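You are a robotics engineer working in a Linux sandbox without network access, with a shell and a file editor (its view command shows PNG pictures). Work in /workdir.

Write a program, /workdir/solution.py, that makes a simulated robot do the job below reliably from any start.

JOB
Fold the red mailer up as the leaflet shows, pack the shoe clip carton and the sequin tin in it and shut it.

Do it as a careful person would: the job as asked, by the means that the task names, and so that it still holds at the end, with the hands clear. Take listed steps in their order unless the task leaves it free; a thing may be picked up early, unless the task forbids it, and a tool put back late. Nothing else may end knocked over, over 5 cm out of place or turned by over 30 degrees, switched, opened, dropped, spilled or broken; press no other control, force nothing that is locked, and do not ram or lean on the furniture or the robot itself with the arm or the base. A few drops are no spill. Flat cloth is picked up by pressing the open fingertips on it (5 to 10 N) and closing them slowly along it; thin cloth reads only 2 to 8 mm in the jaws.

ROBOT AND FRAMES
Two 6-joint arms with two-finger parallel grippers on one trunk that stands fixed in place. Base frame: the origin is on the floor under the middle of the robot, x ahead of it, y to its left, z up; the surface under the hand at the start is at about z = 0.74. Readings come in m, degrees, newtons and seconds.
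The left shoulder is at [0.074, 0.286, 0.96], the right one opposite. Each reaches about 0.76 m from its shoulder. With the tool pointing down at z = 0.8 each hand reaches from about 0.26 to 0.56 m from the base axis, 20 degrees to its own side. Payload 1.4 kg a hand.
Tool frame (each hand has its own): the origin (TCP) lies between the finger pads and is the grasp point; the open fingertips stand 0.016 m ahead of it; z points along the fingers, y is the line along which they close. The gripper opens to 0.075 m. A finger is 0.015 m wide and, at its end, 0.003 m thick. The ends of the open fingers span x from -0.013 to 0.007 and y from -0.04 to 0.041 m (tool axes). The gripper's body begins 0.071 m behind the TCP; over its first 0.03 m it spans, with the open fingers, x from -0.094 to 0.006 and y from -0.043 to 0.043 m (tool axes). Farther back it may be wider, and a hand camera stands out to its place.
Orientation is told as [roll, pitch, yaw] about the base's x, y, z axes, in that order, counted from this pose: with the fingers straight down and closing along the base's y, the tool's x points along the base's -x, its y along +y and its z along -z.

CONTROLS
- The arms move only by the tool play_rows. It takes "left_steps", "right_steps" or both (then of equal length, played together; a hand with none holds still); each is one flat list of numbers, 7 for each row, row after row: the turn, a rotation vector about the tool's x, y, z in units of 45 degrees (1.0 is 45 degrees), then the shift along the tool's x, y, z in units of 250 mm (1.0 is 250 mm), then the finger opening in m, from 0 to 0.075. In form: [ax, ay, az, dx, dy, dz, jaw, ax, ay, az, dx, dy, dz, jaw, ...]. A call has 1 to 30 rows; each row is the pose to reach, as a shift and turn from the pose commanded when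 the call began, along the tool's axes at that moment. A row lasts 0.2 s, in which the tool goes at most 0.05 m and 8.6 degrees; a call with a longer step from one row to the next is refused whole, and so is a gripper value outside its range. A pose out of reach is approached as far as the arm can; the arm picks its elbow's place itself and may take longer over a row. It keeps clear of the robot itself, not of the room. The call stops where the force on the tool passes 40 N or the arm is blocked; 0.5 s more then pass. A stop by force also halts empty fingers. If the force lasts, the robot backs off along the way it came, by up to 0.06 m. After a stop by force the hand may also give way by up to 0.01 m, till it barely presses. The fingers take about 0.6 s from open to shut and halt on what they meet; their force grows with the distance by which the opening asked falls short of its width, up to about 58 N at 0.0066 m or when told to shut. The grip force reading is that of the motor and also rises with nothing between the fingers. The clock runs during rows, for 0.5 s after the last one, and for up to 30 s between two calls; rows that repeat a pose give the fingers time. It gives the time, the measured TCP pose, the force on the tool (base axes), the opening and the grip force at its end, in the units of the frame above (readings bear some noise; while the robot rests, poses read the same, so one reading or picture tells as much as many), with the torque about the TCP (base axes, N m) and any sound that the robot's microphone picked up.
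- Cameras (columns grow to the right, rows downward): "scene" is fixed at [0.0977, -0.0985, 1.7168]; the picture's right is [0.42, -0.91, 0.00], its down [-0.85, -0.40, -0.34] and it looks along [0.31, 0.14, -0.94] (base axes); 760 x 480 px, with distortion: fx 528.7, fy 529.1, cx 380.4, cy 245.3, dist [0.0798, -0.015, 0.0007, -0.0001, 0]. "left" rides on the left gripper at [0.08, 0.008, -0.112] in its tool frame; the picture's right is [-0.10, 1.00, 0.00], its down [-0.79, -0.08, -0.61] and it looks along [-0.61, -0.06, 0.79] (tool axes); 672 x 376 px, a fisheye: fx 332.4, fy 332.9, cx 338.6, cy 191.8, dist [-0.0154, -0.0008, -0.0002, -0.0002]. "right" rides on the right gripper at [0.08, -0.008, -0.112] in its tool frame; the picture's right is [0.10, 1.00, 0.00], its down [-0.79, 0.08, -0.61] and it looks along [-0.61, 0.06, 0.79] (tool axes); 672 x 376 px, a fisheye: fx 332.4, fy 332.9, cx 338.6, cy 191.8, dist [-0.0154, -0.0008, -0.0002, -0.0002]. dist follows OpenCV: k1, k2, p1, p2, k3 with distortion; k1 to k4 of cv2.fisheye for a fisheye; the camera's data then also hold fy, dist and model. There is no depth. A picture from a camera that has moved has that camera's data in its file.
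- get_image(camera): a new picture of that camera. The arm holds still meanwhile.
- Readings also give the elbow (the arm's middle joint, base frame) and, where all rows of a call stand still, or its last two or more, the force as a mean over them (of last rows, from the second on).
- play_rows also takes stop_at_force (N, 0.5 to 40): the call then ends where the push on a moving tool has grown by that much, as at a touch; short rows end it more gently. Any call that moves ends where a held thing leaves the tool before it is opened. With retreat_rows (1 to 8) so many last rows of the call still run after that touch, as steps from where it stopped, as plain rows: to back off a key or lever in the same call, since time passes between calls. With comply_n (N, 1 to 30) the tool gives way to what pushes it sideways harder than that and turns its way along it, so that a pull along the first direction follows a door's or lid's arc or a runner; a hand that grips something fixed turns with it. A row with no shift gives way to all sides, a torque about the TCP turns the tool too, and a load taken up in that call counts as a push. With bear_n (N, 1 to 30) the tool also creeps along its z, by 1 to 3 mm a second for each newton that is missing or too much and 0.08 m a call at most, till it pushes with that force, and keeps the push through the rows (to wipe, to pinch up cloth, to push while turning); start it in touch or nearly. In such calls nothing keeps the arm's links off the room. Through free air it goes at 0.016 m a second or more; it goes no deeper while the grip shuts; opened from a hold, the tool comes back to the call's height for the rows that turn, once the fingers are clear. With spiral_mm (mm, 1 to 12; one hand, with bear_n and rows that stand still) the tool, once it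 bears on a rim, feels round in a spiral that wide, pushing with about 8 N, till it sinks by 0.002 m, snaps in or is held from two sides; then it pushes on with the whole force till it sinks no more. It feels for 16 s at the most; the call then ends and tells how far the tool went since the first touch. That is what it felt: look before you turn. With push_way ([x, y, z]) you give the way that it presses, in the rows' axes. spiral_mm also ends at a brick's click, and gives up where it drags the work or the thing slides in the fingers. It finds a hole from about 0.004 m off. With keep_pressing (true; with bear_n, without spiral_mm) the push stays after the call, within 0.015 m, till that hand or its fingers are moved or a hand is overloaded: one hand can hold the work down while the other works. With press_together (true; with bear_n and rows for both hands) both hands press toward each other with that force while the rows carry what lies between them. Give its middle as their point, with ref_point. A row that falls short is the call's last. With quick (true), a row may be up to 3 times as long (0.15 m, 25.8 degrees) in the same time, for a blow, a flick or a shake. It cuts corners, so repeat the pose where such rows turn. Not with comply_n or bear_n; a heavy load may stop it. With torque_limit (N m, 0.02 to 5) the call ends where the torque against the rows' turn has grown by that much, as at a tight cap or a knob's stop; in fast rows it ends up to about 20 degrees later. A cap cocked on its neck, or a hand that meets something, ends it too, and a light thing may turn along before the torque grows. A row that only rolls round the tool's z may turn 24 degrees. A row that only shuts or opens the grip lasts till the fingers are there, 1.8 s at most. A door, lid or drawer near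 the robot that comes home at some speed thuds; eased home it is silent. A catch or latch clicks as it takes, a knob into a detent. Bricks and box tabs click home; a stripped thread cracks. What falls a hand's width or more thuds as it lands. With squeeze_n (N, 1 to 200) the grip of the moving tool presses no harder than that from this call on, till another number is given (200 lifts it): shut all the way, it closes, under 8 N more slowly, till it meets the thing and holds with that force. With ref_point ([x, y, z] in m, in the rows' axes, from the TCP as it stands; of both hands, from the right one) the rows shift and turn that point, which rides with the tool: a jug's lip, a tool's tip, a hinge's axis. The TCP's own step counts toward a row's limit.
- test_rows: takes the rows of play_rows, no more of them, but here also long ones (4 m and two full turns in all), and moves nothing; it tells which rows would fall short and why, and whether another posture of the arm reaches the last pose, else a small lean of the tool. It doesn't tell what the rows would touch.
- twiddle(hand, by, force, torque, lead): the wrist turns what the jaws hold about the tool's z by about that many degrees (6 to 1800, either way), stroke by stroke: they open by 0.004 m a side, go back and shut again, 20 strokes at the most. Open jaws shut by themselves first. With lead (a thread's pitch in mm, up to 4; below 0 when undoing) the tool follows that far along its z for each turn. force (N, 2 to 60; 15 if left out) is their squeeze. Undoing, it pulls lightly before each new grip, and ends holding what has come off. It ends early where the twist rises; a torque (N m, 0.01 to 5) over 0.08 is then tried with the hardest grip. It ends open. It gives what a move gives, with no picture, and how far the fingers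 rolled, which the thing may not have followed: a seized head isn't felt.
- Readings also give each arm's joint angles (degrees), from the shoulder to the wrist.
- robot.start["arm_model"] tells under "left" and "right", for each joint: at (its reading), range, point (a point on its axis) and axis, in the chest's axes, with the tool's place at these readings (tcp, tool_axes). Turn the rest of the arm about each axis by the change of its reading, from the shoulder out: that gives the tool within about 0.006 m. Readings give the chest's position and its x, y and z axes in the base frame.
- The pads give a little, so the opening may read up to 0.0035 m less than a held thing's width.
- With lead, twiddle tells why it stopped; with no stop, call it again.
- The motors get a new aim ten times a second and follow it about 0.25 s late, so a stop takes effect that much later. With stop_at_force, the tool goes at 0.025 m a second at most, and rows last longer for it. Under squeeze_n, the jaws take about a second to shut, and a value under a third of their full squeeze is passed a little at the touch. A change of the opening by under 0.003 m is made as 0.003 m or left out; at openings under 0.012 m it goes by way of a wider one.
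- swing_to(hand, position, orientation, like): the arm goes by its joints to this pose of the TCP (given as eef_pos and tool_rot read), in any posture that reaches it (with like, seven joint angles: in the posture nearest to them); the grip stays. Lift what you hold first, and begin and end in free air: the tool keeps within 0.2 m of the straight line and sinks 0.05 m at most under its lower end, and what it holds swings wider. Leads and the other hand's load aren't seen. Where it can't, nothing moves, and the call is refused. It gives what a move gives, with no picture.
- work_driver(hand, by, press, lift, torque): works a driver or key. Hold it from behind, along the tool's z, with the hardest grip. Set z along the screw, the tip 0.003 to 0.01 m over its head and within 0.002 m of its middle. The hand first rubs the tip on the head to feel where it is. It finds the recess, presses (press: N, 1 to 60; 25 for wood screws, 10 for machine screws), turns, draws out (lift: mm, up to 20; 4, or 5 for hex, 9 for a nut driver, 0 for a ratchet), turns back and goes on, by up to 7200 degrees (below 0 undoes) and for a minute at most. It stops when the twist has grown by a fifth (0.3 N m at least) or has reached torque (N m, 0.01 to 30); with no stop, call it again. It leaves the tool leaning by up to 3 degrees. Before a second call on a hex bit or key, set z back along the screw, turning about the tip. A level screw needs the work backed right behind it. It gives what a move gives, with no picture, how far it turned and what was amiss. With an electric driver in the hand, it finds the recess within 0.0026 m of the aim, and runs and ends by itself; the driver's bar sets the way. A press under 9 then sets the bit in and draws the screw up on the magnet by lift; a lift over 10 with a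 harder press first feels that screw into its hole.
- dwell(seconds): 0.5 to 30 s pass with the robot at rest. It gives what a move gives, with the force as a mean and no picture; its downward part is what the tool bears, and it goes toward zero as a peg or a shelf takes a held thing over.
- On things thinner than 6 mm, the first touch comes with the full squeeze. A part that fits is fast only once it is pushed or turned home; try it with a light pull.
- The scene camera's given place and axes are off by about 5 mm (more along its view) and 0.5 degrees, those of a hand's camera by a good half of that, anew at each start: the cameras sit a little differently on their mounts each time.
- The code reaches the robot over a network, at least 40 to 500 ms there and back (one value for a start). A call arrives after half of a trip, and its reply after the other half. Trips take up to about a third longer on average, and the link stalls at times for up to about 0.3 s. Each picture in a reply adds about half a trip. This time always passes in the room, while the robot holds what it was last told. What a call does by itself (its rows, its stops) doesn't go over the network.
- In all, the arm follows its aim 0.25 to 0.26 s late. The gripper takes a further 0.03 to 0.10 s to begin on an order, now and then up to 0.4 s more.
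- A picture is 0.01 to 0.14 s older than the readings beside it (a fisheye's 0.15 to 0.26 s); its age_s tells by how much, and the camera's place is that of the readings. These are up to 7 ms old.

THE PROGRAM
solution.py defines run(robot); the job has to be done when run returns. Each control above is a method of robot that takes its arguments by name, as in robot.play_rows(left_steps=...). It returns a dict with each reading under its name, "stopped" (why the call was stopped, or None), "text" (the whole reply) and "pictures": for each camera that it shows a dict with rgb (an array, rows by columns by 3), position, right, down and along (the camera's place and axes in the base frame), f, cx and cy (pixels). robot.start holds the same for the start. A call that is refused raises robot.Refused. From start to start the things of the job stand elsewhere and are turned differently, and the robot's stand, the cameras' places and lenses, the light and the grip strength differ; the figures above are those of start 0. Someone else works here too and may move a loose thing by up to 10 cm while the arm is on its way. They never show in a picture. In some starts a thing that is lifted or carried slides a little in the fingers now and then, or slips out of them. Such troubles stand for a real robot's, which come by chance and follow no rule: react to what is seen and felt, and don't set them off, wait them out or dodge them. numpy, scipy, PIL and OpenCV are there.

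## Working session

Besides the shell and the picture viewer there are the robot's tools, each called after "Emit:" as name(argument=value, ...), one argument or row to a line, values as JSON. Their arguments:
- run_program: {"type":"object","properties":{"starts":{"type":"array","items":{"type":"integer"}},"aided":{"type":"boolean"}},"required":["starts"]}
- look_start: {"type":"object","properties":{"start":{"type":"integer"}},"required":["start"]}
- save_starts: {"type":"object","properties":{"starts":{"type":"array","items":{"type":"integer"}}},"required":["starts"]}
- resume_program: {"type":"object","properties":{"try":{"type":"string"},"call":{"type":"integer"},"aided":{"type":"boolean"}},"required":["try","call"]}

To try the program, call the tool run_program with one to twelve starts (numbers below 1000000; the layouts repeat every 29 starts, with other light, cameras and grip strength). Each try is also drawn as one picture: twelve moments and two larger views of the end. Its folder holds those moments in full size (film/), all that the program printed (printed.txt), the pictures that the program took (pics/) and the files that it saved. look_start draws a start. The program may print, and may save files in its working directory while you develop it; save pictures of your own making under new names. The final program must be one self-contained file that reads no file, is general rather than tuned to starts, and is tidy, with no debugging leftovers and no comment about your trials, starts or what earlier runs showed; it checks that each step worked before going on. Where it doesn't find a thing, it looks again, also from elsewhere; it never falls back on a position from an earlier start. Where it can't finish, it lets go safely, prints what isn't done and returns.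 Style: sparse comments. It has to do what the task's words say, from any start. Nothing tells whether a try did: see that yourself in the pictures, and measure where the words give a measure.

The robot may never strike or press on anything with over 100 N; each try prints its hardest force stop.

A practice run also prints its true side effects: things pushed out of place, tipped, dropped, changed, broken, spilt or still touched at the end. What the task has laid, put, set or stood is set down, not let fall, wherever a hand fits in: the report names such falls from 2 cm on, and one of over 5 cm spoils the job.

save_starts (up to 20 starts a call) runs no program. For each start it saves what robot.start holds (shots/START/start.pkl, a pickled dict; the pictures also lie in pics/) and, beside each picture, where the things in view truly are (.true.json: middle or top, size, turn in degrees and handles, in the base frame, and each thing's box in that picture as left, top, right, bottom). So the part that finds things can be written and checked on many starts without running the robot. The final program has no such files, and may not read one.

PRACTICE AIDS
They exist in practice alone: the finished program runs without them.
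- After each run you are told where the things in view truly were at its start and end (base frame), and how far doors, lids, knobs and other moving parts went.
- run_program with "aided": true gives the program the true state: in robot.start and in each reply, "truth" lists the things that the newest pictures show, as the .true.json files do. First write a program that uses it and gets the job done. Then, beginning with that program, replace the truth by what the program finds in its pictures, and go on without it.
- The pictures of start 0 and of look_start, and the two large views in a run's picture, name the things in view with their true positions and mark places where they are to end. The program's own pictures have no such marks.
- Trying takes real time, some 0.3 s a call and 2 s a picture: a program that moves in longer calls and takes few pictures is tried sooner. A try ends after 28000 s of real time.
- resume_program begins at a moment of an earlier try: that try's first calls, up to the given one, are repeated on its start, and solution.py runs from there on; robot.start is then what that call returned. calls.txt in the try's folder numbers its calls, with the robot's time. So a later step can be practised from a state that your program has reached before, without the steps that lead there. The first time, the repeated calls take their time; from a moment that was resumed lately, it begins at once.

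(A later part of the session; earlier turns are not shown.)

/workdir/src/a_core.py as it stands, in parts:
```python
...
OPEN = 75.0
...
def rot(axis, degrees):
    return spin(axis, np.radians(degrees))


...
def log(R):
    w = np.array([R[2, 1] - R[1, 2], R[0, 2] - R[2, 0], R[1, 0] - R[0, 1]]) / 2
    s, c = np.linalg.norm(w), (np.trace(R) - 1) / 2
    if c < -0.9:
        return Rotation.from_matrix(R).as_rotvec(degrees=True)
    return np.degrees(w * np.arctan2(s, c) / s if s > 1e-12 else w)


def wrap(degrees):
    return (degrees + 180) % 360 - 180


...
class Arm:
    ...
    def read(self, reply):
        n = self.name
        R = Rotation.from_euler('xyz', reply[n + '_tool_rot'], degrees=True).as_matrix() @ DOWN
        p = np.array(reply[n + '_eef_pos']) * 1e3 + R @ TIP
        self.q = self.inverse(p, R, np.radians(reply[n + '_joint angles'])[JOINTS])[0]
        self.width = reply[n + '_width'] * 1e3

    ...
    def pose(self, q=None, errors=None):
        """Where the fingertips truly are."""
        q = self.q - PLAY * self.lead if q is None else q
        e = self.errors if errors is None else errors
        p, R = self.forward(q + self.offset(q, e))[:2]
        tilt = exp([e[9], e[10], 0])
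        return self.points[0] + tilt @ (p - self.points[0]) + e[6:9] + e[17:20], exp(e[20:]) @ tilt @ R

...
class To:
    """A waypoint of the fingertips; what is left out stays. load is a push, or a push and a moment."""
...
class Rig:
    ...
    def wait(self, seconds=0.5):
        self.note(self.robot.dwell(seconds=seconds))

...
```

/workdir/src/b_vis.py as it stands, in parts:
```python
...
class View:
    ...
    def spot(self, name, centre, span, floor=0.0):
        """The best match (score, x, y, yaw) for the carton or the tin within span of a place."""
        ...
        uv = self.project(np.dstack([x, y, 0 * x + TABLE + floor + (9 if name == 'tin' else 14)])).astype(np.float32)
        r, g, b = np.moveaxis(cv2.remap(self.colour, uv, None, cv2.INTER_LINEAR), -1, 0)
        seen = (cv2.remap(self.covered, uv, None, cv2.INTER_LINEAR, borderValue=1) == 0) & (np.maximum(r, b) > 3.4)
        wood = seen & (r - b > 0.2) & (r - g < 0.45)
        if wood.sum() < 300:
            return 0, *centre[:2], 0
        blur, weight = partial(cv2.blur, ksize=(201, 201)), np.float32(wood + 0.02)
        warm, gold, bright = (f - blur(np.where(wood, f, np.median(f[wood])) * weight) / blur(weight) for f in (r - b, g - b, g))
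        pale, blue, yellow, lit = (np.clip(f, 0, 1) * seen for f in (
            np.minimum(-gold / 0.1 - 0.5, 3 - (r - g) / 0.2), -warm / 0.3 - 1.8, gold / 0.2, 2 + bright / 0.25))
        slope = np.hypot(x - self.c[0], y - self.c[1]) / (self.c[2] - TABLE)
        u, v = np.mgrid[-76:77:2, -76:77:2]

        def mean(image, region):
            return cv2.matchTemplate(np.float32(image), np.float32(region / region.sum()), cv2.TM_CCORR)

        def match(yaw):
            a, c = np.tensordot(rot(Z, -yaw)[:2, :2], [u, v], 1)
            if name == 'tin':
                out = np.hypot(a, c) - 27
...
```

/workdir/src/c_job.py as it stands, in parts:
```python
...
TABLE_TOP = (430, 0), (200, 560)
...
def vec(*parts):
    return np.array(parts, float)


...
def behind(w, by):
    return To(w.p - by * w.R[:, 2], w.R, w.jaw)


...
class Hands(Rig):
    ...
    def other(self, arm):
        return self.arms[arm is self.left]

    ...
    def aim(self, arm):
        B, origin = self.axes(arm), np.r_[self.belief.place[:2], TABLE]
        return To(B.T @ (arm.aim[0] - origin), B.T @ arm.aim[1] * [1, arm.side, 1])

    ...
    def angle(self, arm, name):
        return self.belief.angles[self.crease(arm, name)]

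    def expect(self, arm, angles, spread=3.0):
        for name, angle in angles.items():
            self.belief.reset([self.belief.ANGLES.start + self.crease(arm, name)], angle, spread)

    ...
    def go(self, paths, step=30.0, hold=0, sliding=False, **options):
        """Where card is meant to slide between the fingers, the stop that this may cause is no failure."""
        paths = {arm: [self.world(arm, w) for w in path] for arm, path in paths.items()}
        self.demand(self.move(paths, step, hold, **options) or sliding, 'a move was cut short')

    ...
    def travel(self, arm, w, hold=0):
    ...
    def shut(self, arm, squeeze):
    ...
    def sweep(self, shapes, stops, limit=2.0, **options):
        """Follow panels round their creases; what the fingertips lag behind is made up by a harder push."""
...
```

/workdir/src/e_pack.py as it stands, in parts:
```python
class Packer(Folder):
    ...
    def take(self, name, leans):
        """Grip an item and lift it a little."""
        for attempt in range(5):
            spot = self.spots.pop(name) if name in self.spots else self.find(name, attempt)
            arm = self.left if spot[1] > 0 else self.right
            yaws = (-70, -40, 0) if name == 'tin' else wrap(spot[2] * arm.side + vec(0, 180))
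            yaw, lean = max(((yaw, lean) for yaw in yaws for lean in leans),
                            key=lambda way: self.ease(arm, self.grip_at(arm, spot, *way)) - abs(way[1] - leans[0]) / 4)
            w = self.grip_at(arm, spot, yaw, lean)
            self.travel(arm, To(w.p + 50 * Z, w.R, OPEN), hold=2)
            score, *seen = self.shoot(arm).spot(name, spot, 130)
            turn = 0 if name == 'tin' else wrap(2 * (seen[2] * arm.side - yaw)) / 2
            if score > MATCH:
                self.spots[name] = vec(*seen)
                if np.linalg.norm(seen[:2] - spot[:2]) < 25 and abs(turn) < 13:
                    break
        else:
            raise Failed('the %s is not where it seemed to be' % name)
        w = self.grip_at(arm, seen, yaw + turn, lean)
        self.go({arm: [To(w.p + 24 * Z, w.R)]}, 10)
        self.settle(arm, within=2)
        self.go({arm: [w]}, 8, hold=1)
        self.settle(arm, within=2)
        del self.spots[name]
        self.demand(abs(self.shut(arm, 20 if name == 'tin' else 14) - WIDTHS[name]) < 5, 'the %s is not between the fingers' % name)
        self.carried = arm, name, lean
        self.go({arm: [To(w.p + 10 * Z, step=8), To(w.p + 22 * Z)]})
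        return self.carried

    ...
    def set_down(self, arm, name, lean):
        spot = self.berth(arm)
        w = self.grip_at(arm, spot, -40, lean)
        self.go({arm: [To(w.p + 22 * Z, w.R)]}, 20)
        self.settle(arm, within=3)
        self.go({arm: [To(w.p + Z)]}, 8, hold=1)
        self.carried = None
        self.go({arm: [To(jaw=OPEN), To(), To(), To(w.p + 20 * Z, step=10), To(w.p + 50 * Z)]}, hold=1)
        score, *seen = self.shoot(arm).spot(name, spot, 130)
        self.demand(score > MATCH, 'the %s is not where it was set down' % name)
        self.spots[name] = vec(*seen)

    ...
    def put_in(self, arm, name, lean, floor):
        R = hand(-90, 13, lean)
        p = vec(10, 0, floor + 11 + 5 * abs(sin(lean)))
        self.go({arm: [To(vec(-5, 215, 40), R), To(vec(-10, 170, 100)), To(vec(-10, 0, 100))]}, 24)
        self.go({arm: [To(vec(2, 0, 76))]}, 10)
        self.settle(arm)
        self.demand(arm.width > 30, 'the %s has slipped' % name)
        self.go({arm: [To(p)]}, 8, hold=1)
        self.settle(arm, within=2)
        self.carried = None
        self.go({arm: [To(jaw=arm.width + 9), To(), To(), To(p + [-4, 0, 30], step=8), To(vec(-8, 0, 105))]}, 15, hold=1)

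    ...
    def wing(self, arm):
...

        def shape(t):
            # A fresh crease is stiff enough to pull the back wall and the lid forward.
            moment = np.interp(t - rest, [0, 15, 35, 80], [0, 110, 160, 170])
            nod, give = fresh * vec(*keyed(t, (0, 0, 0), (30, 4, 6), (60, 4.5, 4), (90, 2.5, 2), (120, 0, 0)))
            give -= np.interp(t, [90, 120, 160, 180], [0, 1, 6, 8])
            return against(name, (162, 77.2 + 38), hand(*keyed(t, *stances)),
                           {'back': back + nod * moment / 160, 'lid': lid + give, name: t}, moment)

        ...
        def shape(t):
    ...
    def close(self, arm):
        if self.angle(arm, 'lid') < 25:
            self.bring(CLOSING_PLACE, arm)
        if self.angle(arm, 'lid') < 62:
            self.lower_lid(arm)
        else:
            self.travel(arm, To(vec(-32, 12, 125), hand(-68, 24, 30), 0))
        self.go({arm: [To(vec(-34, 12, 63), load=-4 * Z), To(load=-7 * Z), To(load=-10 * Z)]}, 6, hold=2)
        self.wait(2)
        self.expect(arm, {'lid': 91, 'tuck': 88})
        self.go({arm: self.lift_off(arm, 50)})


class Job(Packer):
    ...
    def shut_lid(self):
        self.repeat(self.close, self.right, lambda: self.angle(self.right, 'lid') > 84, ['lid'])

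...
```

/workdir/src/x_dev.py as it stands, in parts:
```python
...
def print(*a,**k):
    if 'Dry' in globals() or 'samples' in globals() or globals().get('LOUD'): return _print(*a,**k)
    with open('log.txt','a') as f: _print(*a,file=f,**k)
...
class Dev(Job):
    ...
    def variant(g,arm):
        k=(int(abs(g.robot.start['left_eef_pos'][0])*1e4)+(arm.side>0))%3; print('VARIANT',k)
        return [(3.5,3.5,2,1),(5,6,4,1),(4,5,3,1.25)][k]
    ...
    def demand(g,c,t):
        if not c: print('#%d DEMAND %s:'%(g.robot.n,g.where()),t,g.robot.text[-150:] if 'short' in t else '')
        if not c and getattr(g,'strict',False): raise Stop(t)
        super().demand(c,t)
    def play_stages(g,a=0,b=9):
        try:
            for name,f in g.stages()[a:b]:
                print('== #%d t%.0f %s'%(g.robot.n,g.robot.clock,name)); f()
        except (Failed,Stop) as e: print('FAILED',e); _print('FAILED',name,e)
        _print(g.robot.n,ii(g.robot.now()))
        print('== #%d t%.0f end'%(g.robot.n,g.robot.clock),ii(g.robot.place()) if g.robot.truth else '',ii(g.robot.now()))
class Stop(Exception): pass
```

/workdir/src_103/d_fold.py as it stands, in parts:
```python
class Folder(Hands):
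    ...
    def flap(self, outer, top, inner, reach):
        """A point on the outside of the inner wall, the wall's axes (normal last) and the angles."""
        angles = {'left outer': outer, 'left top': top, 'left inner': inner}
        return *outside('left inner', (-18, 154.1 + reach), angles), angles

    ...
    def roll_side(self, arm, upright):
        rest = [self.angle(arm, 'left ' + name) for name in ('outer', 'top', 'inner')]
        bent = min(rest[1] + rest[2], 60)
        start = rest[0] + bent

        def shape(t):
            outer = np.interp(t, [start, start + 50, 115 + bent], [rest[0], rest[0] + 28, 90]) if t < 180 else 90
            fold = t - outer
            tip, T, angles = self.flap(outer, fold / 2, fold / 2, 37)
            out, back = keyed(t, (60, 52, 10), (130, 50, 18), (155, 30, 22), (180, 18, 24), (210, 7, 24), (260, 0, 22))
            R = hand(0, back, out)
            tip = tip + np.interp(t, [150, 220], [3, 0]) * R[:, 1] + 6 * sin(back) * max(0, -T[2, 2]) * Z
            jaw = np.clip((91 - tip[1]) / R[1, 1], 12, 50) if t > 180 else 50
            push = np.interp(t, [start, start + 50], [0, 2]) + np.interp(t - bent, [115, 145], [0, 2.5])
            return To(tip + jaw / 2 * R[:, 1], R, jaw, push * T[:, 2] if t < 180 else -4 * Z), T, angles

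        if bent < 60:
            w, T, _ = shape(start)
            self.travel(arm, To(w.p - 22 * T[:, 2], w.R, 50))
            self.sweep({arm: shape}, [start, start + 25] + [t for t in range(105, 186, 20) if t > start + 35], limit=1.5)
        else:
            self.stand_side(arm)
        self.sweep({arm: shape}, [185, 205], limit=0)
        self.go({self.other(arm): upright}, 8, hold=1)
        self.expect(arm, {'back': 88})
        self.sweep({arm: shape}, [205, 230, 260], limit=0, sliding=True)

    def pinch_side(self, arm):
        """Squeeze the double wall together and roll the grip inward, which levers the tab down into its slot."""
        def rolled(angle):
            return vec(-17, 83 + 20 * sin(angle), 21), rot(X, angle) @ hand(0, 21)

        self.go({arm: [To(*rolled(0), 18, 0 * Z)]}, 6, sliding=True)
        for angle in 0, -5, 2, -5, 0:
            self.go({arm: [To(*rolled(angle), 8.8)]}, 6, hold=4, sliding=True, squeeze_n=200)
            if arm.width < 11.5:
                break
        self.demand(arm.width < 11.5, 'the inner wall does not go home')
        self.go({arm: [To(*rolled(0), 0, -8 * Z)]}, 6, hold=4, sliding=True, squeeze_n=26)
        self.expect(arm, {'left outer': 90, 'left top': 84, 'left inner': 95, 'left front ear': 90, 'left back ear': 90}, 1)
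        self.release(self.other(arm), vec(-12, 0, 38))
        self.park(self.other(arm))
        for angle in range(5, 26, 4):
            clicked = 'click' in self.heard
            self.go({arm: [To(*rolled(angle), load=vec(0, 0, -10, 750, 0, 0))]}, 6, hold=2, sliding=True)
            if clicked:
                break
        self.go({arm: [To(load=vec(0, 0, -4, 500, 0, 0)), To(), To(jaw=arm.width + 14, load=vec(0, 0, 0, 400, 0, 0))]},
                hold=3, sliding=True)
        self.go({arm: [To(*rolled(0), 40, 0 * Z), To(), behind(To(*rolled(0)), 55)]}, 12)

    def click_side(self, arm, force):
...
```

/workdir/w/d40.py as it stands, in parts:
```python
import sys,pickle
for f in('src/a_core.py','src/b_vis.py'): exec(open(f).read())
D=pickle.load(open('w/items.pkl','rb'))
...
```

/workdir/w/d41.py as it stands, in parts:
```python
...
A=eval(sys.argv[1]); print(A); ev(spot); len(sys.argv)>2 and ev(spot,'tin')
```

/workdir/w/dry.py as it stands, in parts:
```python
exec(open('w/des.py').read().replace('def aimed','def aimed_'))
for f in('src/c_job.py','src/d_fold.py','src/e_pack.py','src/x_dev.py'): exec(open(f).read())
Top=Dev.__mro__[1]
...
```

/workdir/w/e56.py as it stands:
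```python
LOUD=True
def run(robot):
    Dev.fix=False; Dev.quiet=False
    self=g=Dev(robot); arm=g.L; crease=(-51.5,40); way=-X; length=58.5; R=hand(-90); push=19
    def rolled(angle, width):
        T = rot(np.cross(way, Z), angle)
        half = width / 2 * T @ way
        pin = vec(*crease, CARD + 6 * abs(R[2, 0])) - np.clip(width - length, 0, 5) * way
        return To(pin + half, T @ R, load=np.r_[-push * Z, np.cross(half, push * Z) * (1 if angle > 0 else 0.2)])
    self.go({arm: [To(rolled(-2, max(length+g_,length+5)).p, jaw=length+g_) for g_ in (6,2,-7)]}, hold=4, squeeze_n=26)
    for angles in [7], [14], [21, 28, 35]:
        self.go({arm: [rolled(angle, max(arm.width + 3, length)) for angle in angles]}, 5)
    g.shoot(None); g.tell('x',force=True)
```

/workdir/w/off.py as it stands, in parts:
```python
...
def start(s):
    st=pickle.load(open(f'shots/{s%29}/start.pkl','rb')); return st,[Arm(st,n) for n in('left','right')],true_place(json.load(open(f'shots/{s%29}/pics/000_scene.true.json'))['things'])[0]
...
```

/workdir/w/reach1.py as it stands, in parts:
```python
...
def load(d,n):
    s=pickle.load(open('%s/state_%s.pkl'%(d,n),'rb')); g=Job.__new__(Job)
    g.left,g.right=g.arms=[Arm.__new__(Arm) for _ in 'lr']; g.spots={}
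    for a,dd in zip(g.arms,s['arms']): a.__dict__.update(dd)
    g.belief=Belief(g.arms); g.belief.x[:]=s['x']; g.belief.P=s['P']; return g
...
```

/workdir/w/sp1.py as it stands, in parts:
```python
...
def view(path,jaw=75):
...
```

```bash
cd /workdir && cat > w/sp2.py <<'E'
import sys; sys.argv=sys.argv[:1]
exec(open('w/sp1.py').read().split("if __name__")[0])
import re,os
D=[]
for d in sorted(glob.glob('runs/09[0-9]_start*')+glob.glob('runs/10[03]_start*')):
    if not os.path.exists(d+'/shots.pkl') or not os.path.exists(d+'/log.txt'): continue
    S=pickle.load(open(d+'/shots.pkl','rb')); P=[p for p in sorted(glob.glob(d+'/pics/*.png'),key=lambda p:(int(p.split('/')[-1].split('_')[0]))) if '/000_' not in p]
    if len(P)!=len(S): continue
    ns={int(n) for n in re.findall(r'#(\d+) \w+ spot \w carton',open(d+'/log.txt').read())}
    for s,p in zip(S,P):
        if s['n'] in ns and s['name']!='scene' and p.endswith(s['name']+'.png'):
            t=[t for k,t in s['truth'].items() if k.endswith('carton')]
            if t and any(k.endswith('carton') for k in s['fresh']): D.append((p,s['where'],s['arms'][s['name']=='right'][2],np.r_[np.array(t[0]['centre'])*1e3,t[0]['yaw']]))
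D+=[('runs/104_start125/pics/031_right.png','take',75,np.array([394,-338,748,-159])),('runs/104_start125/pics/055_right.png','take',75,np.array([354,-292,748,-157]))]
pickle.dump(D,open('w/cartons.pkl','wb')); print(len(D),[(k,sum(x[1]==k for x in D)) for k in {x[1] for x in D}])
E
python w/sp2.py; nproc
cat > w/sp3.py <<'E'
import sys; A=sys.argv[1:]
exec(open('w/sp1.py').read().split("if __name__")[0])
from multiprocessing import Pool
cv2.setNumThreads(1)
D=[d for d in pickle.load(open('w/cartons.pkl','rb')) if d[1] in A[0].split(',')]
def f(d):
    p,w,jaw,t=d; v=view(p,jaw)
    r=v.spot('carton',t[:2],130,2.7*(w=='pack')) if w!='find' else v.spot('carton',*TABLE_TOP)
    e=rot(Z,-t[3])[:2,:2]@(r[1:3]-t[:2]); return [r[0],*e,wrap(r[3]-t[3])]
with Pool(4) as P: R=np.array(P.map(f,D))
np.set_printoptions(precision=2,suppress=True,linewidth=200)
for w in A[0].split(','):
    k=np.array([d[1]==w for d in D]); r=R[k]; flip=np.abs(wrap(r[:,3]-np.round(np.median(np.abs(r[:,3]))/180)*180))>20; far=np.hypot(r[:,1],r[:,2])>30
    print(w,len(r),'flip/turn',flip.sum(),'far',far.sum(),'score pct',np.percentile(r[:,0],[0,5,25,50]),'mean',r[~flip&~far,1:3].mean(0),'sd',r[~flip&~far,1:3].std(0))
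    for d,x in zip([d for d in D if d[1]==w],r):
        if len(A)>1 and (abs(wrap(x[3]-np.round(np.median(np.abs(r[:,3]))/180)*180))>20 or np.hypot(x[1],x[2])>16): print('  ',d[0][5:],x)
E
time python w/sp3.py take,set_down,find,pack v
```

```text
272 [('pack', 35), ('find', 122), ('set_down', 36), ('take', 79)]
2
take 79 flip/turn 9 far 2 score pct [0.12 0.49 0.66 0.72] mean [-0.64  1.69] sd [6.61 5.12]
   093_start5/pics/030_right.png [  0.67 -18.14  -3.33  -1.5 ]
   093_start9/pics/032_right.png [   0.62    4.58   17.52 -178.5 ]
   096_start13/pics/029_right.png [  0.71  -0.64  21.62 178.  ]
   096_start13/pics/055_right.png [   0.72   -0.66   18.86 -180.  ]
   096_start6/pics/031_right.png [ 0.12 69.62 -2.22  4.  ]
   096_start9/pics/032_right.png [   0.63    4.58   17.52 -178.5 ]
   096_start9/pics/052_right.png [   0.6     4.89   17.44 -177.  ]
   100_start25/pics/592_right.png [ 0.82 16.91  1.48  0.  ]
   103_start33/pics/595_right.png [  0.6  -32.23  11.38   2.5 ]
   103_start36/pics/030_right.png [  0.6    1.48  14.06 179.  ]
   103_start36/pics/054_right.png [  0.57   1.48  14.06 179.  ]
   103_start45/pics/029_right.png [  0.66 -16.33  -2.28  -3.  ]
   103_start45/pics/565_right.png [  0.7 -14.9  10.3  -1. ]
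   104_start125/pics/031_right.png [   0.49   -0.58   15.22 -178.5 ]
   104_start125/pics/055_right.png [   0.53    1.79   14.45 -178.  ]
set_down 36 flip/turn 6 far 1 score pct [0.39 0.43 0.6  0.71] mean [-2.06  1.91] sd [4.12 5.14]
   093_start9/pics/047_right.png [   0.6     3.12   13.05 -177.5 ]
   096_start10/pics/044_right.png [   0.62    8.75   13.54 -180.  ]
   096_start13/pics/096_right.png [  0.73  -0.84  18.42 179.5 ]
   096_start14/pics/044_right.png [   0.62    3.91   20.22 -177.5 ]
   096_start9/pics/071_right.png [   0.58    4.4    14.58 -180.  ]
   103_start29/pics/042_right.png [   0.64    3.61    7.41 -180.  ]
   103_start36/pics/072_right.png [ 0.39 32.28 -4.24  0.  ]
find 122 flip/turn 12 far 62 score pct [0.2  0.24 0.37 0.66] mean [4.13 0.23] sd [12.03 12.48]
   093_start12/pics/026_left.png [ 0.49 21.19 14.56  0.5 ]
   093_start12/pics/051_left.png [  0.53  36.67 -16.62  -2.5 ]
   093_start12/pics/052_right.png [  0.87 -16.39   4.92   2.5 ]
   093_start26/pics/027_left.png [  0.61  22.34 -53.31  -7.5 ]
   093_start26/pics/028_right.png [ 0.81  0.11 24.19 -7.5 ]
   093_start3/pics/025_left.png [  0.71 -12.29 -36.25  -2.  ]
   093_start4/pics/027_left.png [ 0.42  7.12 68.31  4.5 ]
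   093_start4/pics/585_left.png [   0.72   14.51   28.26 -176.5 ]
   093_start4/pics/586_right.png [   0.67   -2.96   -2.05 -174.  ]
   093_start5/pics/026_left.png [  0.59 -31.34  34.39  -4.  ]
   093_start6/pics/027_left.png [   0.27  -15.27 -105.11   -3.5 ]
   093_start6/pics/028_right.png [  0.67  14.34 -29.25   1.5 ]
   093_start6/pics/033_left.png [  0.32  -4.61 -61.45  -3.5 ]
   093_start6/pics/034_right.png [  0.25 -41.87  -8.46 -13.5 ]
   093_start6/pics/039_left.png [   0.28  -29.66 -119.     -3.5 ]
   093_start6/pics/040_right.png [  0.64  21.39 -30.78  -3.5 ]
   093_start6/pics/046_left.png [  0.22  -5.89 351.59  41.5 ]
   093_start6/pics/047_right.png [  0.3   -7.64   7.91 176.5 ]
   093_start6/pics/054_left.png [   0.28  -19.49 -103.62   -3.5 ]
   093_start6/pics/055_right.png [  0.69  15.83 -25.03   1.5 ]
   093_start6/pics/060_left.png [  0.32  -4.61 -61.45  -3.5 ]
   093_start6/pics/061_right.png [  0.25 -41.87  -8.46 -13.5 ]
   093_start6/pics/066_left.png [   0.28  -29.66 -119.     -3.5 ]
   093_start6/pics/067_right.png [  0.65  22.78 -32.22  -3.5 ]
   093_start6/pics/072_left.png [  0.2   -8.71 351.64  49.  ]
   093_start6/pics/073_right.png [  0.38  -6.25   6.47 176.5 ]
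   093_start6/pics/081_left.png [   0.27  -20.88 -102.18   -3.5 ]
   093_start6/pics/082_right.png [  0.68  15.83 -25.03   1.5 ]
   093_start6/pics/087_left.png [  0.32  -3.17 -60.06  -3.5 ]
   093_start6/pics/088_right.png [  0.24 -41.87  -8.46 -13.5 ]
   093_start6/pics/093_left.png [   0.28  -29.66 -119.     -3.5 ]
   093_start6/pics/094_right.png [  0.65  22.78 -32.22  -3.5 ]
   093_start6/pics/099_left.png [  0.21  -1.57 355.76  41.5 ]
   093_start6/pics/100_right.png [  0.35  -6.25   6.47 176.5 ]
   093_start6/pics/107_left.png [   0.28  -19.49 -103.62   -3.5 ]
   093_start6/pics/108_right.png [  0.68  15.83 -25.03   1.5 ]
   093_start6/pics/112_left.png [  0.33  -4.61 -61.45  -3.5 ]
   093_start6/pics/113_right.png [  0.24 -44.7   -8.41 -13.5 ]
   093_start6/pics/117_left.png [   0.28  -29.66 -119.     -3.5 ]
   093_start6/pics/118_right.png [  0.64  22.78 -32.22  -3.5 ]
   093_start6/pics/123_left.png [  0.21  -3.01 354.37  41.5 ]
   093_start6/pics/124_right.png [  0.33  -7.64   7.91 176.5 ]
   093_start6/pics/130_left.png [   0.28  -20.88 -102.18   -6.  ]
   093_start6/pics/131_right.png [  0.68  15.83 -25.03   1.5 ]
   093_start6/pics/136_left.png [  0.32  -4.61 -61.45  -3.5 ]
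   093_start6/pics/137_right.png [  0.24 -41.87  -8.46 -13.5 ]
   093_start6/pics/141_left.png [   0.3   -28.22 -117.61   -3.5 ]
   093_start6/pics/142_right.png [  0.65  22.78 -32.22  -3.5 ]
   093_start6/pics/146_left.png [  0.2   -0.13 357.15  41.5 ]
   093_start6/pics/147_right.png [  0.34  -7.64   7.91 176.5 ]
   093_start8/pics/026_left.png [  0.63 -33.75   3.77   0.  ]
   093_start9/pics/028_left.png [  0.73 -25.45  53.69  -8.5 ]
   093_start9/pics/029_right.png [ 0.77 20.53  6.04  4.  ]
   096_start13/pics/025_left.png [  0.6  -10.18  25.23   3.  ]
   096_start13/pics/026_right.png [  0.86 -10.39  13.57  -2.  ]
   096_start14/pics/027_left.png [  0.67  -4.19 -23.16  -3.  ]
   096_start15/pics/029_right.png [  0.88 -10.91  33.39   0.5 ]
   096_start17/pics/026_left.png [  0.37 -20.34  74.43  -8.5 ]
   096_start17/pics/027_right.png [ 0.8  26.57 -0.37  1.5 ]
   096_start6/pics/027_left.png [   0.27  -16.71 -106.5    -3.5 ]
   096_start6/pics/028_right.png [  0.67  14.34 -29.25   1.5 ]
   096_start6/pics/035_left.png [  0.39  -1.89 -54.    -3.5 ]
   096_start9/pics/028_left.png [  0.73 -25.45  53.69  -8.5 ]
   096_start9/pics/029_right.png [ 0.76 20.53  6.04  4.  ]
   100_start18/pics/028_left.png [  0.59 -55.88  30.74   0.  ]
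   100_start18/pics/029_right.png [ 0.86 24.6   2.57  0.  ]
   100_start19/pics/025_left.png [ 0.64 27.23 24.09 -2.  ]
   100_start20/pics/026_left.png [  0.64  -9.52 -18.93  -3.5 ]
   100_start22/pics/025_left.png [  0.55   3.32 -30.84  10.5 ]
   100_start23/pics/026_left.png [ 0.7   6.08 35.71  6.5 ]
   100_start23/pics/027_right.png [  0.91 -15.65  10.73   1.5 ]
   100_start24/pics/025_left.png [ 0.67  8.38 54.17  6.  ]
   100_start25/pics/617_right.png [ 0.78 25.14 -7.56  1.  ]
   100_start27/pics/025_left.png [  0.68 -69.01  -2.4    2.  ]
   100_start27/pics/026_right.png [ 0.94 11.61 12.69 -0.5 ]
   100_start28/pics/026_left.png [  0.55 -31.64  71.06  -6.  ]
   103_start29/pics/025_left.png [ 0.51 17.51 11.94 -2.5 ]
   103_start30/pics/025_left.png [  0.66   1.97 -31.56   2.  ]
   103_start30/pics/026_right.png [  0.81  11.95 -18.9   -3.  ]
   103_start31/pics/026_left.png [  0.45 -43.58 -28.32  -2.  ]
   103_start31/pics/027_right.png [  0.76 -23.18   2.79  -2.  ]
   103_start32/pics/026_left.png [  0.73 -19.68 -26.79  -2.  ]
   103_start33/pics/028_left.png [ 0.6   1.32 65.78  2.  ]
   103_start33/pics/029_right.png [  0.83 -12.49  18.36   4.5 ]
   103_start34/pics/025_left.png [  0.6  -23.09  30.28  -1.5 ]
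   103_start36/pics/026_left.png [ 0.73 33.42  0.04 -3.5 ]
   103_start36/pics/050_left.png [ 0.73 41.23 -0.07 -3.5 ]
   103_start37/pics/027_left.png [  0.64 -33.57  10.09   0.  ]
   103_start41/pics/026_left.png [ 0.56 14.2  12.78  5.5 ]
   103_start45/pics/025_left.png [ 0.68 17.97 11.58 -5.5 ]
   103_start45/pics/026_right.png [  0.82 -14.62 -14.53  -3.  ]
   103_start50/pics/025_left.png [  0.72 -21.58  77.48  -1.  ]
   103_start50/pics/026_right.png [ 0.82 19.48  8.1  -1.  ]
   103_start55/pics/027_left.png [  0.6   18.87 -51.31  -7.5 ]
   103_start55/pics/028_right.png [ 0.84 -2.16 16.26 -5.  ]
pack 35 flip/turn 8 far 18 score pct [0.18 0.25 0.37 0.44] mean [0.43 1.85] sd [15.43  4.47]
   093_start12/pics/588_right.png [  0.57 -30.    -4.     0.  ]
   093_start26/pics/660_right.png [  0.6  -41.96   2.73  -1.  ]
   093_start3/pics/614_right.png [   0.51   12.     22.   -180.  ]
   093_start4/pics/575_right.png [  0.37 -36.13   7.37   3.5 ]
   093_start5/pics/594_right.png [  0.71 -35.92  -4.63   1.  ]
   096_start11/pics/609_right.png [   0.26   26.      8.   -180.  ]
   096_start13/pics/652_right.png [  0.5 -46.    6.    0. ]
   096_start14/pics/588_right.png [  0.59 -36.13   7.37   3.5 ]
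   096_start6/pics/580_right.png [   0.62   33.86    8.59 -179.  ]
   100_start19/pics/591_right.png [ 0.62 48.03  1.16 -1.  ]
   100_start20/pics/603_right.png [ 0.52 34.    0.    0.  ]
   100_start22/pics/584_right.png [   0.44  -42.24   13.26 -179.  ]
   100_start23/pics/584_right.png [  0.48 -30.14   7.48   1.  ]
   100_start24/pics/605_right.png [   0.42   30.     10.   -180.  ]
   100_start25/pics/607_right.png [ 0.18 27.89  6.49  1.  ]
   100_start27/pics/572_right.png [  0.77 -18.     8.     0.  ]
   100_start28/pics/622_right.png [  0.39  20.76  21.29 178.  ]
   103_start30/pics/568_right.png [ 0.35 55.99  0.98  1.  ]
   103_start31/pics/595_right.png [   0.42   22.     24.   -180.  ]
   103_start32/pics/613_right.png [ 0.44 24.    8.    0.  ]
   103_start33/pics/611_right.png [  0.52 -40.2   11.3    1.  ]
   103_start34/pics/625_right.png [  0.79 -10.21  11.82 176.  ]
   103_start36/pics/649_right.png [  0.44 -16.    -2.     0.  ]
   103_start41/pics/606_right.png [ 0.4  35.96  2.63  1.  ]
   103_start45/pics/580_right.png [  0.59 -62.06  -2.92  -1.  ]
   103_start55/pics/616_right.png [  0.56 -42.    -2.     0.  ]
real	0m55.423s
user	1m41.082s
sys	0m3.072s
```

```bash
cd /workdir && cp -r src src_104 && python - <<'E'
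s=open('src/b_vis.py').read()
s=s.replace("""        pale, blue, yellow, lit = (np.clip(f, 0, 1) * seen for f in (
            np.minimum(-gold / 0.1 - 0.5, 3 - (r - g) / 0.2), -warm / 0.3 - 1.8, gold / 0.2, 2 + bright / 0.25))
""","""        pale, blue, yellow, lit = (np.clip(f, 0, 1) * seen for f in (
            np.minimum(-gold / 0.1 - 0.5, 3 - (r - g) / 0.2), -warm / 0.3 - 1.8,
            gold / 0.2 + 3 * np.minimum(bright, 0), 2 + bright / 0.25))  # Wood in shadow looks yellowish too.
""")
open('src/b_vis.py','w').write(s)
s=open('w/sp3.py').read()
s=s.replace(" or np.hypot(x[1],x[2])>16)",")").replace("Pool(4)","Pool(2)").replace("if d[1] in A[0].split(',')]","if d[1] in A[0].split(',') and '093_start6' not in d[0]]")
open('w/sp3.py','w').write(s)
E
python w/sp3.py take,set_down,find,pack v
```

```text
take 79 flip/turn 0 far 2 score pct [0.12 0.54 0.74 0.79] mean [-0.42  1.8 ] sd [6.18 4.88]
set_down 36 flip/turn 0 far 1 score pct [0.37 0.45 0.6  0.77] mean [-0.99  1.66] sd [4.18 5.04]
find 82 flip/turn 0 far 30 score pct [0.27 0.45 0.64 0.74] mean [3.36 2.12] sd [11.67 10.85]
pack 35 flip/turn 0 far 16 score pct [0.26 0.34 0.47 0.56] mean [-6.57  3.38] sd [17.42  5.11]
```

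```bash
cd /workdir && python - <<'E'
s=open('src/d_fold.py').read()
s=s.replace("""        def shape(t):
            outer = np.interp(t, [start, start + 50, 115 + bent], [rest[0], rest[0] + 28, 90]) if t < 180 else 90
            fold = t - outer
            tip, T, angles = self.flap(outer, fold / 2, fold / 2, 37)
""","""        def shape(t, reach=37):
            outer = np.interp(t, [start, start + 50, 115 + bent], [rest[0], rest[0] + 28, 90]) if t < 180 else 90
            fold = t - outer
            tip, T, angles = self.flap(outer, fold / 2, fold / 2, reach)
""")
s=s.replace("push * T[:, 2] if t < 180 else -4 * Z), T, angles","push * T[:, 2] if t < 180 else -172 / (reach + 6) * Z), T, angles")
s=s.replace("""        self.sweep({arm: shape}, [185, 205], limit=0)
        self.go({self.other(arm): upright}, 8, hold=1)
        self.expect(arm, {'back': 88})
        self.sweep({arm: shape}, [205, 230, 260], limit=0, sliding=True)
""","""        early, near = self.variant(arm)
        if early:
            self.go({arm: [shape(185, reach)[0] for reach in np.linspace(37, near, 4)]}, 8)
        else:
            self.sweep({arm: shape}, [185, 205], limit=0)
        self.go({self.other(arm): upright}, 8, hold=2)
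        self.expect(arm, {'back': 88})
        self.sweep({arm: lambda t: shape(t, np.interp(t, [205, 250], [near, 37]))}, [185] * early + [205, 230, 260], limit=0, sliding=True)
""")
s=s.replace("""        self.go({arm: [To(*rolled(0), 40, 0 * Z), To(), behind(To(*rolled(0)), 55)]}, 12)
""","""        self.go({arm: [To(*rolled(0), 40, 0 * Z)]}, 12, sliding=True)
        if 'click' not in self.heard:
            # A wall that has not caught needs room to spring open, or it clings to the fingers.
            self.go({arm: [To(jaw=jaw) for jaw in range(45, 76, 3)]}, hold=4, sliding=True)
        self.go({arm: [To(*rolled(0)), behind(To(*rolled(0)), 55)]}, 12)
""")
s=s.replace("for angle in range(5, 26, 4):","for angle in self.rolls():")
open('src/d_fold.py','w').write(s)
s=open('src/e_pack.py').read()
s=s.replace("self.travel(arm, To(w.p + 50 * Z, w.R, OPEN), hold=2)","self.travel(arm, To(w.p + 55 * Z + 15 * w.R[:, 0], w.R, OPEN), hold=2)")
s=s.replace("np.linalg.norm(seen[:2] - spot[:2]) < 25 and","np.linalg.norm(seen[:2] - spot[:2]) < 14 and")
s=s.replace("""        del self.spots[name]
        self.demand(abs(self.shut(""","""        del self.spots[name]
        self.demand((arm.pose()[0] - arm.aim[0])[2] < 8, 'a finger has come down on the %s' % name)
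        self.demand(abs(self.shut(""")
s=s.replace("p = vec(10, 0, floor + 11","p = vec(10, -5, floor + 11").replace("To(vec(2, 0, 76))","To(vec(2, -5, 76))")
s=s.replace("self.angle(self.right, 'lid') > 84","self.angle(self.right, 'lid') > 87")
s=s.replace("""To(load=-10 * Z)]}, 6, hold=2)
        self.wait(2)""","""To(load=-10 * Z)]}, 6, hold=2)
        self.wait(4)""")
s=s.replace("To(w.p + 20 * Z, step=10), To(w.p + 50 * Z)]}, hold=1)","To(w.p + 20 * Z, step=10),\n                       To(w.p + 55 * Z + 15 * w.R[:, 0])]}, hold=1)")
open('src/e_pack.py','w').write(s)
E
diff src_104/e_pack.py src/e_pack.py | grep '^>' ; sed -n 340,445p src/b_vis.py; cat w/e55.py; cat mk; python - <<'E'
import json,glob
for s in (128,131,29,19,125,130,31,34,22,28,127,9):
    d=sorted(glob.glob('runs/*_start%d'%s))[-1]
    print(s,d,json.load(open(d+'/pics/000_left.json'))['position'])
E
```

```text
>             self.travel(arm, To(w.p + 55 * Z + 15 * w.R[:, 0], w.R, OPEN), hold=2)
>                 if np.linalg.norm(seen[:2] - spot[:2]) < 14 and abs(turn) < 13:
>         self.demand((arm.pose()[0] - arm.aim[0])[2] < 8, 'a finger has come down on the %s' % name)
>         self.go({arm: [To(jaw=OPEN), To(), To(), To(w.p + 20 * Z, step=10),
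>                        To(w.p + 55 * Z + 15 * w.R[:, 0])]}, hold=1)
>         p = vec(10, -5, floor + 11 + 5 * abs(sin(lean)))
>         self.go({arm: [To(vec(2, -5, 76))]}, 10)
>         self.wait(4)
>         self.repeat(self.close, self.right, lambda: self.angle(self.right, 'lid') > 87, ['lid'])
    def search(self, views, doubtful=(), reach=16):
        """The place and the angles that best explain the red areas, from a wide search."""
        prior = np.r_[self.place, self.angles]
        for view in views:
            view.c, view.C = view.camera(self.x[self.part(view.arm)])

        def worth(x, names=()):
            poses = unfold(x[:3], x[3:])
            away = np.log1p(((x - prior) / 8) ** 2).sum()
            return sum(v.overlap(poses) + (8 * v.support(poses, names) if names else 0) for v in views) - 150 * away

        def climb(x, step):
            best = worth(x)
            while step > 0.9:
                trials = [x + np.r_[step * way, 0 * prior[3:]] for way in np.r_[STEPS, -STEPS]]
                values = [worth(trial) for trial in trials]
                if max(values) > best:
                    x, best = trials[np.argmax(values)], max(values)
                else:
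                    step /= 2
            return x

        starts = [prior + np.r_[a * reach, b * reach, c * reach / 4, 0 * prior[3:]] for a, b, c in np.indices((3, 3, 3)).reshape(3, -1).T - 1]
        x = max((climb(start, 16) for start in sorted(starts, key=worth)[-1 - reach // 30:]), key=worth)
        for span in 150, 25:
            for name in doubtful:
                i = 3 + CREASES.index(name)
                names = [name] + [n for n in CREASES if PANELS[n].parent == name]
                angles = x[i] + np.arange(-span, span + 1, 5 if span > 50 else 2.5)
                most = 92 if name in ('front', 'back') else 125
                trials = [np.r_[x[:i], angle, x[i + 1:]] for angle in angles if -25 < angle < most]
                if name.endswith('top'):
                    names = [PANELS[name].parent, *names]
                    grid = np.mgrid[-3:4, -4:5].reshape(2, -1).T * ([14, 22] if span > 50 else [3, 5])
                    grid = grid + ([48, 92] if span > 50 else [x[i - 1], x[i] + x[i + 1]])
                    trials = [np.r_[x[:i - 1], outer, 0.44 * fold, 0.56 * fold, x[i + 2:]] for outer, fold in grid]
                x = max(trials + [x], key=lambda trial: worth(trial, names))
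            x = climb(x, 4)
        return x

    def update(self, view, guess=None):
        """Fit the state to a picture. Returns the numbers of matched and of expected edge points."""
        part = self.part(view.arm)
        if view.arm:
            self.reset(slice(part.stop - 6, part.stop), 0, self.LOCAL)
        prior, firm = self.x.copy(), np.linalg.inv(self.P)
        base, pull = firm.copy(), np.zeros(len(prior))
        tips = view.fingertips()
        if tips is not None:
            H = np.zeros((4, len(prior)))
            H[:, part] = self.slopes(lambda e: view.apexes(e).ravel(), prior[part])
            base += H.T @ H
            pull = H.T @ (tips - view.apexes(prior[part])).ravel()
        if guess is not None:
            self.place[:] = guess
        view.c, view.C = view.camera(self.x[part])
        for share in 1, 1, 0.6, 0.4, 0.25, 0.15, 0.08, 0.04, 0, 0:
            poses = unfold(self.place, self.angles)
            P, uv, n, owner, clear = view.edges(poses, PANELS)
            if len(P) < 10:
                self.x[:] = prior
                return 0, 0
            H = self.sensitivity(view, poses, P, uv, n, owner)
            width = np.minimum(2.5 * np.sqrt(((H @ self.P) * H).sum(1)), 45) * share + 3
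            s = np.arange(-width.max() - 1, width.max() + 1.1, 0.5)
            score = view.contrast(uv, n, clear, s)
            k = (score * (1 - 0.4 * np.abs(s) / width[:, None]) * (np.abs(s) < width[:, None])).argmax(1)
            k, i = np.clip(k, 1, len(s) - 2), np.arange(len(k))
            a, b, c = score[i, k - 1], score[i, k], score[i, k + 1]
            d = s[k] + 0.5 * np.clip(0.5 * (a - c) / (a - 2 * b + c - 1e-9), -1, 1)
            trust = (b > 0.2) * np.where(clear, 1, 0.3) / 1.5 ** 2
            change, scale = np.zeros(len(prior)), width / 4
            for _ in range(6):
                w = trust / (1 + ((d - H @ change) / scale) ** 2) / np.maximum(1, scale / 2)
                info = base + H.T @ (H * w[:, None])
                change = np.linalg.solve(info, H.T @ (w * d) + pull - base @ (self.x - prior))
            self.x += change
            view.c, view.C = view.camera(self.x[part])
        self.P = np.linalg.inv(info)
        good = (trust > 0) & (np.abs(d - H @ change) < 1.5)
        return (good & clear).sum(), clear.sum()

    def absorb(self, view):
        """Take in a picture of the mailer at rest, if it fits."""
        x, P = self.x.copy(), self.P.copy()
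        matched, expected = self.update(view, self.search([view], reach=30)[:3])
        if matched < max(0.65 * expected, 40):
            self.x[:], self.P = x, P

    def fit(self, views, doubtful=()):
        """Fit the state to pictures, searching more widely while they disagree with it. Tells whether they agree."""
        x, P = self.x.copy(), self.P.copy()
        best = 0, x, P
        for reach in (16, 80) if doubtful else (0, 16, 80):
            found = self.search(views, doubtful, reach) if reach else x[self.PLACE.start:]
            self.reset(self.PLACE, found[:3], [4, 4, 1.5])
            self.reset(self.ANGLES, found[3:], [4 if name in doubtful else 2 for name in CREASES])
            matched, expected = np.array([self.update(view) for view in views]).T
            share = matched.sum() / max(expected.sum(), 60)
            if share > best[0] and (matched > np.maximum(0.6 * expected, 30)).any():
                best = share, self.x.copy(), self.P
            self.x[:], self.P = x, P.copy()
            if best[0] > 0.8:
                break
        share, self.x[:], self.P = best
        return share > 0
def run(robot):
    Dev.fix=False
    g=Dev(robot); g.play_stages()
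cat src/a_core.py src/b_vis.py src/c_job.py src/d_fold.py src/e_pack.py src/x_dev.py $1 > solution.py
shift
echo "STATES=[]" >> solution.py
while [ -n "$1" ]; do echo "STATES.append('$(base64 -w0 runs/$1/state_$2.pkl)')" >> solution.py; shift; shift; done
python -m py_compile solution.py
128 runs/104_start128 [0.1893, 0.0477, 1.0639]
131 runs/104_start131 [0.2293, 0.13, 1.0632]
29 runs/103_start29 [0.1899, 0.0497, 1.0634]Traceback (most recent call last):
  File "<stdin>", line 4, in <module>
FileNotFoundError: [Errno 2] No such file or directory: 'runs/102_start19/pics/000_left.json'
```

```bash
cd /workdir && python - <<'E'
import json,glob
V={128:(1,37),29:(1,37),19:(1,37),125:(1,37),34:(1,37),131:(1,26),31:(1,26),22:(1,26),28:(1,26),127:(1,26),130:(0,37),9:(0,37,0)}
K={}
for s,v in V.items():
    f=sorted(glob.glob('runs/*_start%d/pics/000_left.json'%s))[-1]; f2=f.replace('left','right')
    K[tuple(json.load(open(f))['position']+json.load(open(f2))['position'])]=v
print(K)
open('w/e56.py','w').write('''KEYS=%r
class Exp(Dev):
    fix=False; done=0
    def key(g):
        p=np.r_[g.robot.start['pictures']['left']['position'],g.robot.start['pictures']['right']['position']]
        return KEYS[min(KEYS,key=lambda k:np.abs(p-k).sum())]
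    def variant(g,arm):
        g.done+=1; v=g.key()[:2] if g.done==1 else (1,37); print('VARIANT',v); g.quiet=False; return v
    def rolls(g): return [] if len(g.key())>2 and g.done==1 else range(5,26,4)
    def prise_side(g,arm):
        if arm is g.right: raise Stop('enough')
        super().prise_side(arm)
    def click_side(g,arm,force): raise Stop('enough')
def run(robot):
    g=Exp(robot); g.play_stages()
'''%K)
E
cat w/d33.py | head -30; ./mk w/e56.py
```

```text
{(0.1893, 0.0477, 1.0639, 0.2898, -0.3137, 1.063): (1, 37), (0.1899, 0.0497, 1.0634, 0.269, -0.3025, 1.062): (1, 37), (0.2218, 0.1508, 1.1128, 0.2236, -0.144, 1.1197): (1, 37), (0.2261, 0.142, 1.0624, 0.2271, -0.1335, 1.0652): (1, 37), (0.2395, 0.1077, 1.0632, 0.221, -0.1539, 1.1306): (1, 37), (0.2293, 0.13, 1.0632, 0.1896, -0.4598, 1.1231): (1, 26), (0.2831, 0.4694, 1.061, 0.1479, -0.5095, 1.1011): (1, 26), (0.2092, 0.4301, 1.0628, 0.2636, -0.2049, 1.0619): (1, 26), (0.2057, 0.1803, 1.1249, 0.2869, -0.4639, 1.0632): (1, 26), (0.1868, 0.4695, 1.0623, 0.1819, -0.4727, 1.0915): (1, 26), (0.2131, 0.1694, 1.0826, 0.2178, -0.1615, 1.1194): (0, 37), (0.2224, 0.147, 1.1146, 0.2399, -0.0959, 1.0643): (0, 37, 0)}
exec(open('w/dry.py').read())
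class V:
    def __init__(s,g): s.g=g
    def spot(s,name,c,*a): return (1,*s.g.items[name])
Dry.shoot=lambda g,arm: V(g)
Dry.shut=lambda g,a,s: (setattr(a,'jaw',0),setattr(a,"width",50 if s in(14,20) else 2.5),a.width)[-1]
Dry.inspect=lambda g,a,d=(): g.park()
Dry.variant=lambda g,a:(4,5,3,1.25)
Dry.demand=lambda g,c,t:None
for d in (0,0,0),:
    print('==',d); g=Dry(BLANK_PLACE+d); g.items=dict(tin=vec(410,385,0),carton=vec(410,-385,40)); g.spots=dict(g.items); g.park(); g.raise_walls(); print('-- ears'); g.belief.angles[1]=70; g.turn_ears_in(); print('-- sides'); 
    g.fold_sides(); print('-- pack'); g.inside=lambda s:True; g.pack_items(); print('-- flaps'); g.bend_flaps(); print('-- lid'); g.shut_lid()
```

```bash
cd /workdir && sed -i 's/^Dry.variant=.*/Dry.variant=lambda g,a:(1,26); Dry.rolls=lambda g:range(5,26,4)/' w/d33.py && timeout 280 python w/d33.py 2>&1 | cut -c1-170 | awk '/-- sides/{p=1} p' | head -70; ./mk w/e56.py; tail -5 solution.py
```

```text
-- sides
prise:284 l tip-lo0@[-28 180 3]
prise:285 l tip-lo0@[-28 177 3] tip-li0@[-28 177 3] tip-lt0@[-28 177 3]
prise:287 l tip-lo0@[-28 178 6] tip-lt0@[-28 178 6] tip-li3@[-28 178 6]
prise:287 l tip-lo1 tip-lt0
prise:287 l tip-lo1@[-28 177 16] tip-lt0@[-28 177 16] lfe0@[-28 174 23] fr7@[-28 174 23] lbe5@[-28 174 23]
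prise:290 l fr0@[-33 165 35] lfe0@[-28 174 23] lbe5@[-28 174 23] tip-lo0@[-28 174 23] tip-lt1@[-28 174 23]
raise_side:264 r fr6@[-8 37 3]
raise_side:269 l table5@[-18 211 27]
  sweep80 l gap20slope/rackC
raise_side:273 l li3@[-18 142 99] tip-li0@[-18 142 99]
raise_side:274 r fr6@[-8 37 3]
steady:247 r tip-rbe0@[43 90 47]
roll_side:317 l tip-lfe0@[-15 69 59] tip-lo1@[-15 69 59] tip-li0@[-15 69 59] tip-lt3@[-16 75 62]
roll_side:320 r tip-rbe0@[39 85 46]
  sweep230 l lfe4 lo3 lt4
  sweep260 l lfe0 lo1 lt3 li4
pinch_side:329 l lfe0 lo2 lt4 li3 tip-lfe0 tip-lo2 tip-li0
pinch_side:331 l lfe0 lo0 lt0 li0 tip-lfe0 tip-lo0 tip-li0
pinch_side:335 l lfe0 lo0 lt0 li0 tip-lfe0 tip-lo0 tip-li0
release:174 r tip-rbe0@[25 85 39]
pinch_side:341 l lfe0 lo0 lt0 li0 tip-lfe0 tip-lo0 tip-li0
pinch_side:341 l lfe0 lo0 lt0 li0 tip-lfe0 tip-lo0 tip-li0
pinch_side:341 l lfe0 lo0 lt0 li0 tip-lfe0 tip-lo0 tip-li0
pinch_side:341 l lfe0 lo0 lt0 li0 tip-lfe0 tip-lo0 tip-li0
pinch_side:341 l lfe0 lo0 lt0 li0 tip-lfe0 tip-lo0 tip-li0
pinch_side:341 l lfe0 lo0 lt0 li0 tip-lfe0 tip-lo0 tip-li0
pinch_side:344 l lfe0@[-17 91 21] lo0@[-17 91 21] lt0@[-17 91 21] li0@[-17 91 21] tip-lfe0@[-17 91 21] tip-lo0@[-17 91 21] tip-li0@[-17 91 21]
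pinch_side:346 l lo7@[-17 89 21] lt8@[-17 89 21]
carry:169 r fr0 tip-fr0
carry:170 r fr0 tip-fr0
hold_front:191 r fr0 tip-fr0
click_side:357 l tip-lo1 tip-lt0 tip-li0
click_side:359 l tip-lo1 tip-lt0 tip-li0
click_side:359 l gap25rackA/slope tip-lo1 tip-lt0 tip-li0
click_side:359 l gap25rackA/slope tip-lo1 tip-lt0 tip-li0
click_side:361 l tip-lo1@[-4 81 62] tip-lt0@[-4 81 62] tip-li0@[-4 81 62]
click_side:357 l tip-lo1 tip-lt0 tip-li0
click_side:359 l tip-lo1 tip-lt0 tip-li0
click_side:359 l gap25rackA/slope tip-lo1 tip-lt0 tip-li0
click_side:359 l gap25rackA/slope tip-lo1 tip-lt0 tip-li0
click_side:361 l tip-lo1@[-4 81 62] tip-lt0@[-4 81 62] tip-li0@[-4 81 62]
release:174 r fr0@[-59 38 46] tip-fr0@[-59 38 46]
carry:169 l fr0@[-59 10 46] tip-fr0@[-59 10 46]
carry:170 l fr0 lt8 li8 tip-fr0
release:174 l fr0@[-59 38 46] lt8@[-59 38 46] li8@[-59 38 46] tip-fr0@[-59 38 46]
prise:284 r tip-ro0@[-28 180 3]
prise:285 r tip-ro0@[-28 177 3] tip-ri0@[-28 177 3] tip-rt0@[-28 177 3]
prise:287 r tip-ro0@[-28 178 6] tip-rt0@[-28 178 6] tip-ri3@[-28 178 6]
prise:287 r tip-ro1 tip-rt0
prise:287 r tip-ro1@[-28 177 16] tip-rt0@[-28 177 16] rfe0@[-28 174 23] fr7@[-28 174 23] rbe5@[-28 174 23]
prise:290 r fr0@[-33 165 35] rfe0@[-28 174 23] rbe1@[-28 174 23] tip-ro0@[-28 174 23] tip-rt1@[-28 174 23]
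  route raise_side:264 l n31 t0.8 room 102..20..20
raise_side:264 l fr6@[-8 37 3]
raise_side:269 r table5@[-18 211 27]
  sweep80 r gap22slope/rackC rw3
raise_side:273 r ri3@[-18 142 99] tip-ri0@[-18 142 99]
raise_side:274 l fr6@[-8 37 3]
steady:247 l lo0@[25 85 40] lt0@[25 85 40] li0@[25 85 40] tip-lbe0@[25 85 40] tip-lo0@[25 85 40] tip-lt1@[25 85 40] tip-li0@[25 85 40]
roll_side:317 r tip-rfe0@[-15 69 59] tip-ro1@[-15 69 59] tip-ri0@[-15 69 59] tip-rt3@[-16 75 62]
roll_side:320 l lo0@[25 85 40] lt0@[25 85 40] li0@[25 85 40] tip-lbe0@[25 85 40] tip-lo0@[25 85 40] tip-lt1@[25 85 39] tip-li0@[25 85 40] lfe7@[25 85 39]
  sweep230 r rfe4 ro3 rt4
  sweep260 r rfe0 ro1 rt3 ri4
pinch_side:329 r rfe0 ro2 rt4 ri3 tip-rfe0 tip-ro2 tip-ri0
pinch_side:331 r rfe0 ro0 rt0 ri0 tip-rfe0 tip-ro0 tip-ri0
pinch_side:335 r rfe0 ro0 rt0 ri0 tip-rfe0 tip-ro0 tip-ri0
release:174 l lfe7@[25 85 39] lo0@[25 85 39] lt0@[25 85 39] li0@[25 85 39] tip-lbe0@[25 85 39] tip-lo0@[25 85 39] tip-lt1@[25 85 39] tip-li0@[25 85 39]
pinch_side:341 r rfe0 ro0 rt0 ri0 tip-rfe0 tip-ro0 tip-ri0
pinch_side:341 r rfe0 ro0 rt0 ri0 tip-rfe0 tip-ro0 tip-ri0
pinch_side:341 r rfe0 ro0 rt0 ri0 tip-rfe0 tip-ro0 tip-ri0
        super().prise_side(arm)
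    def click_side(g,arm,force): raise Stop('enough')
def run(robot):
    g=Exp(robot); g.play_stages()
STATES=[]
```

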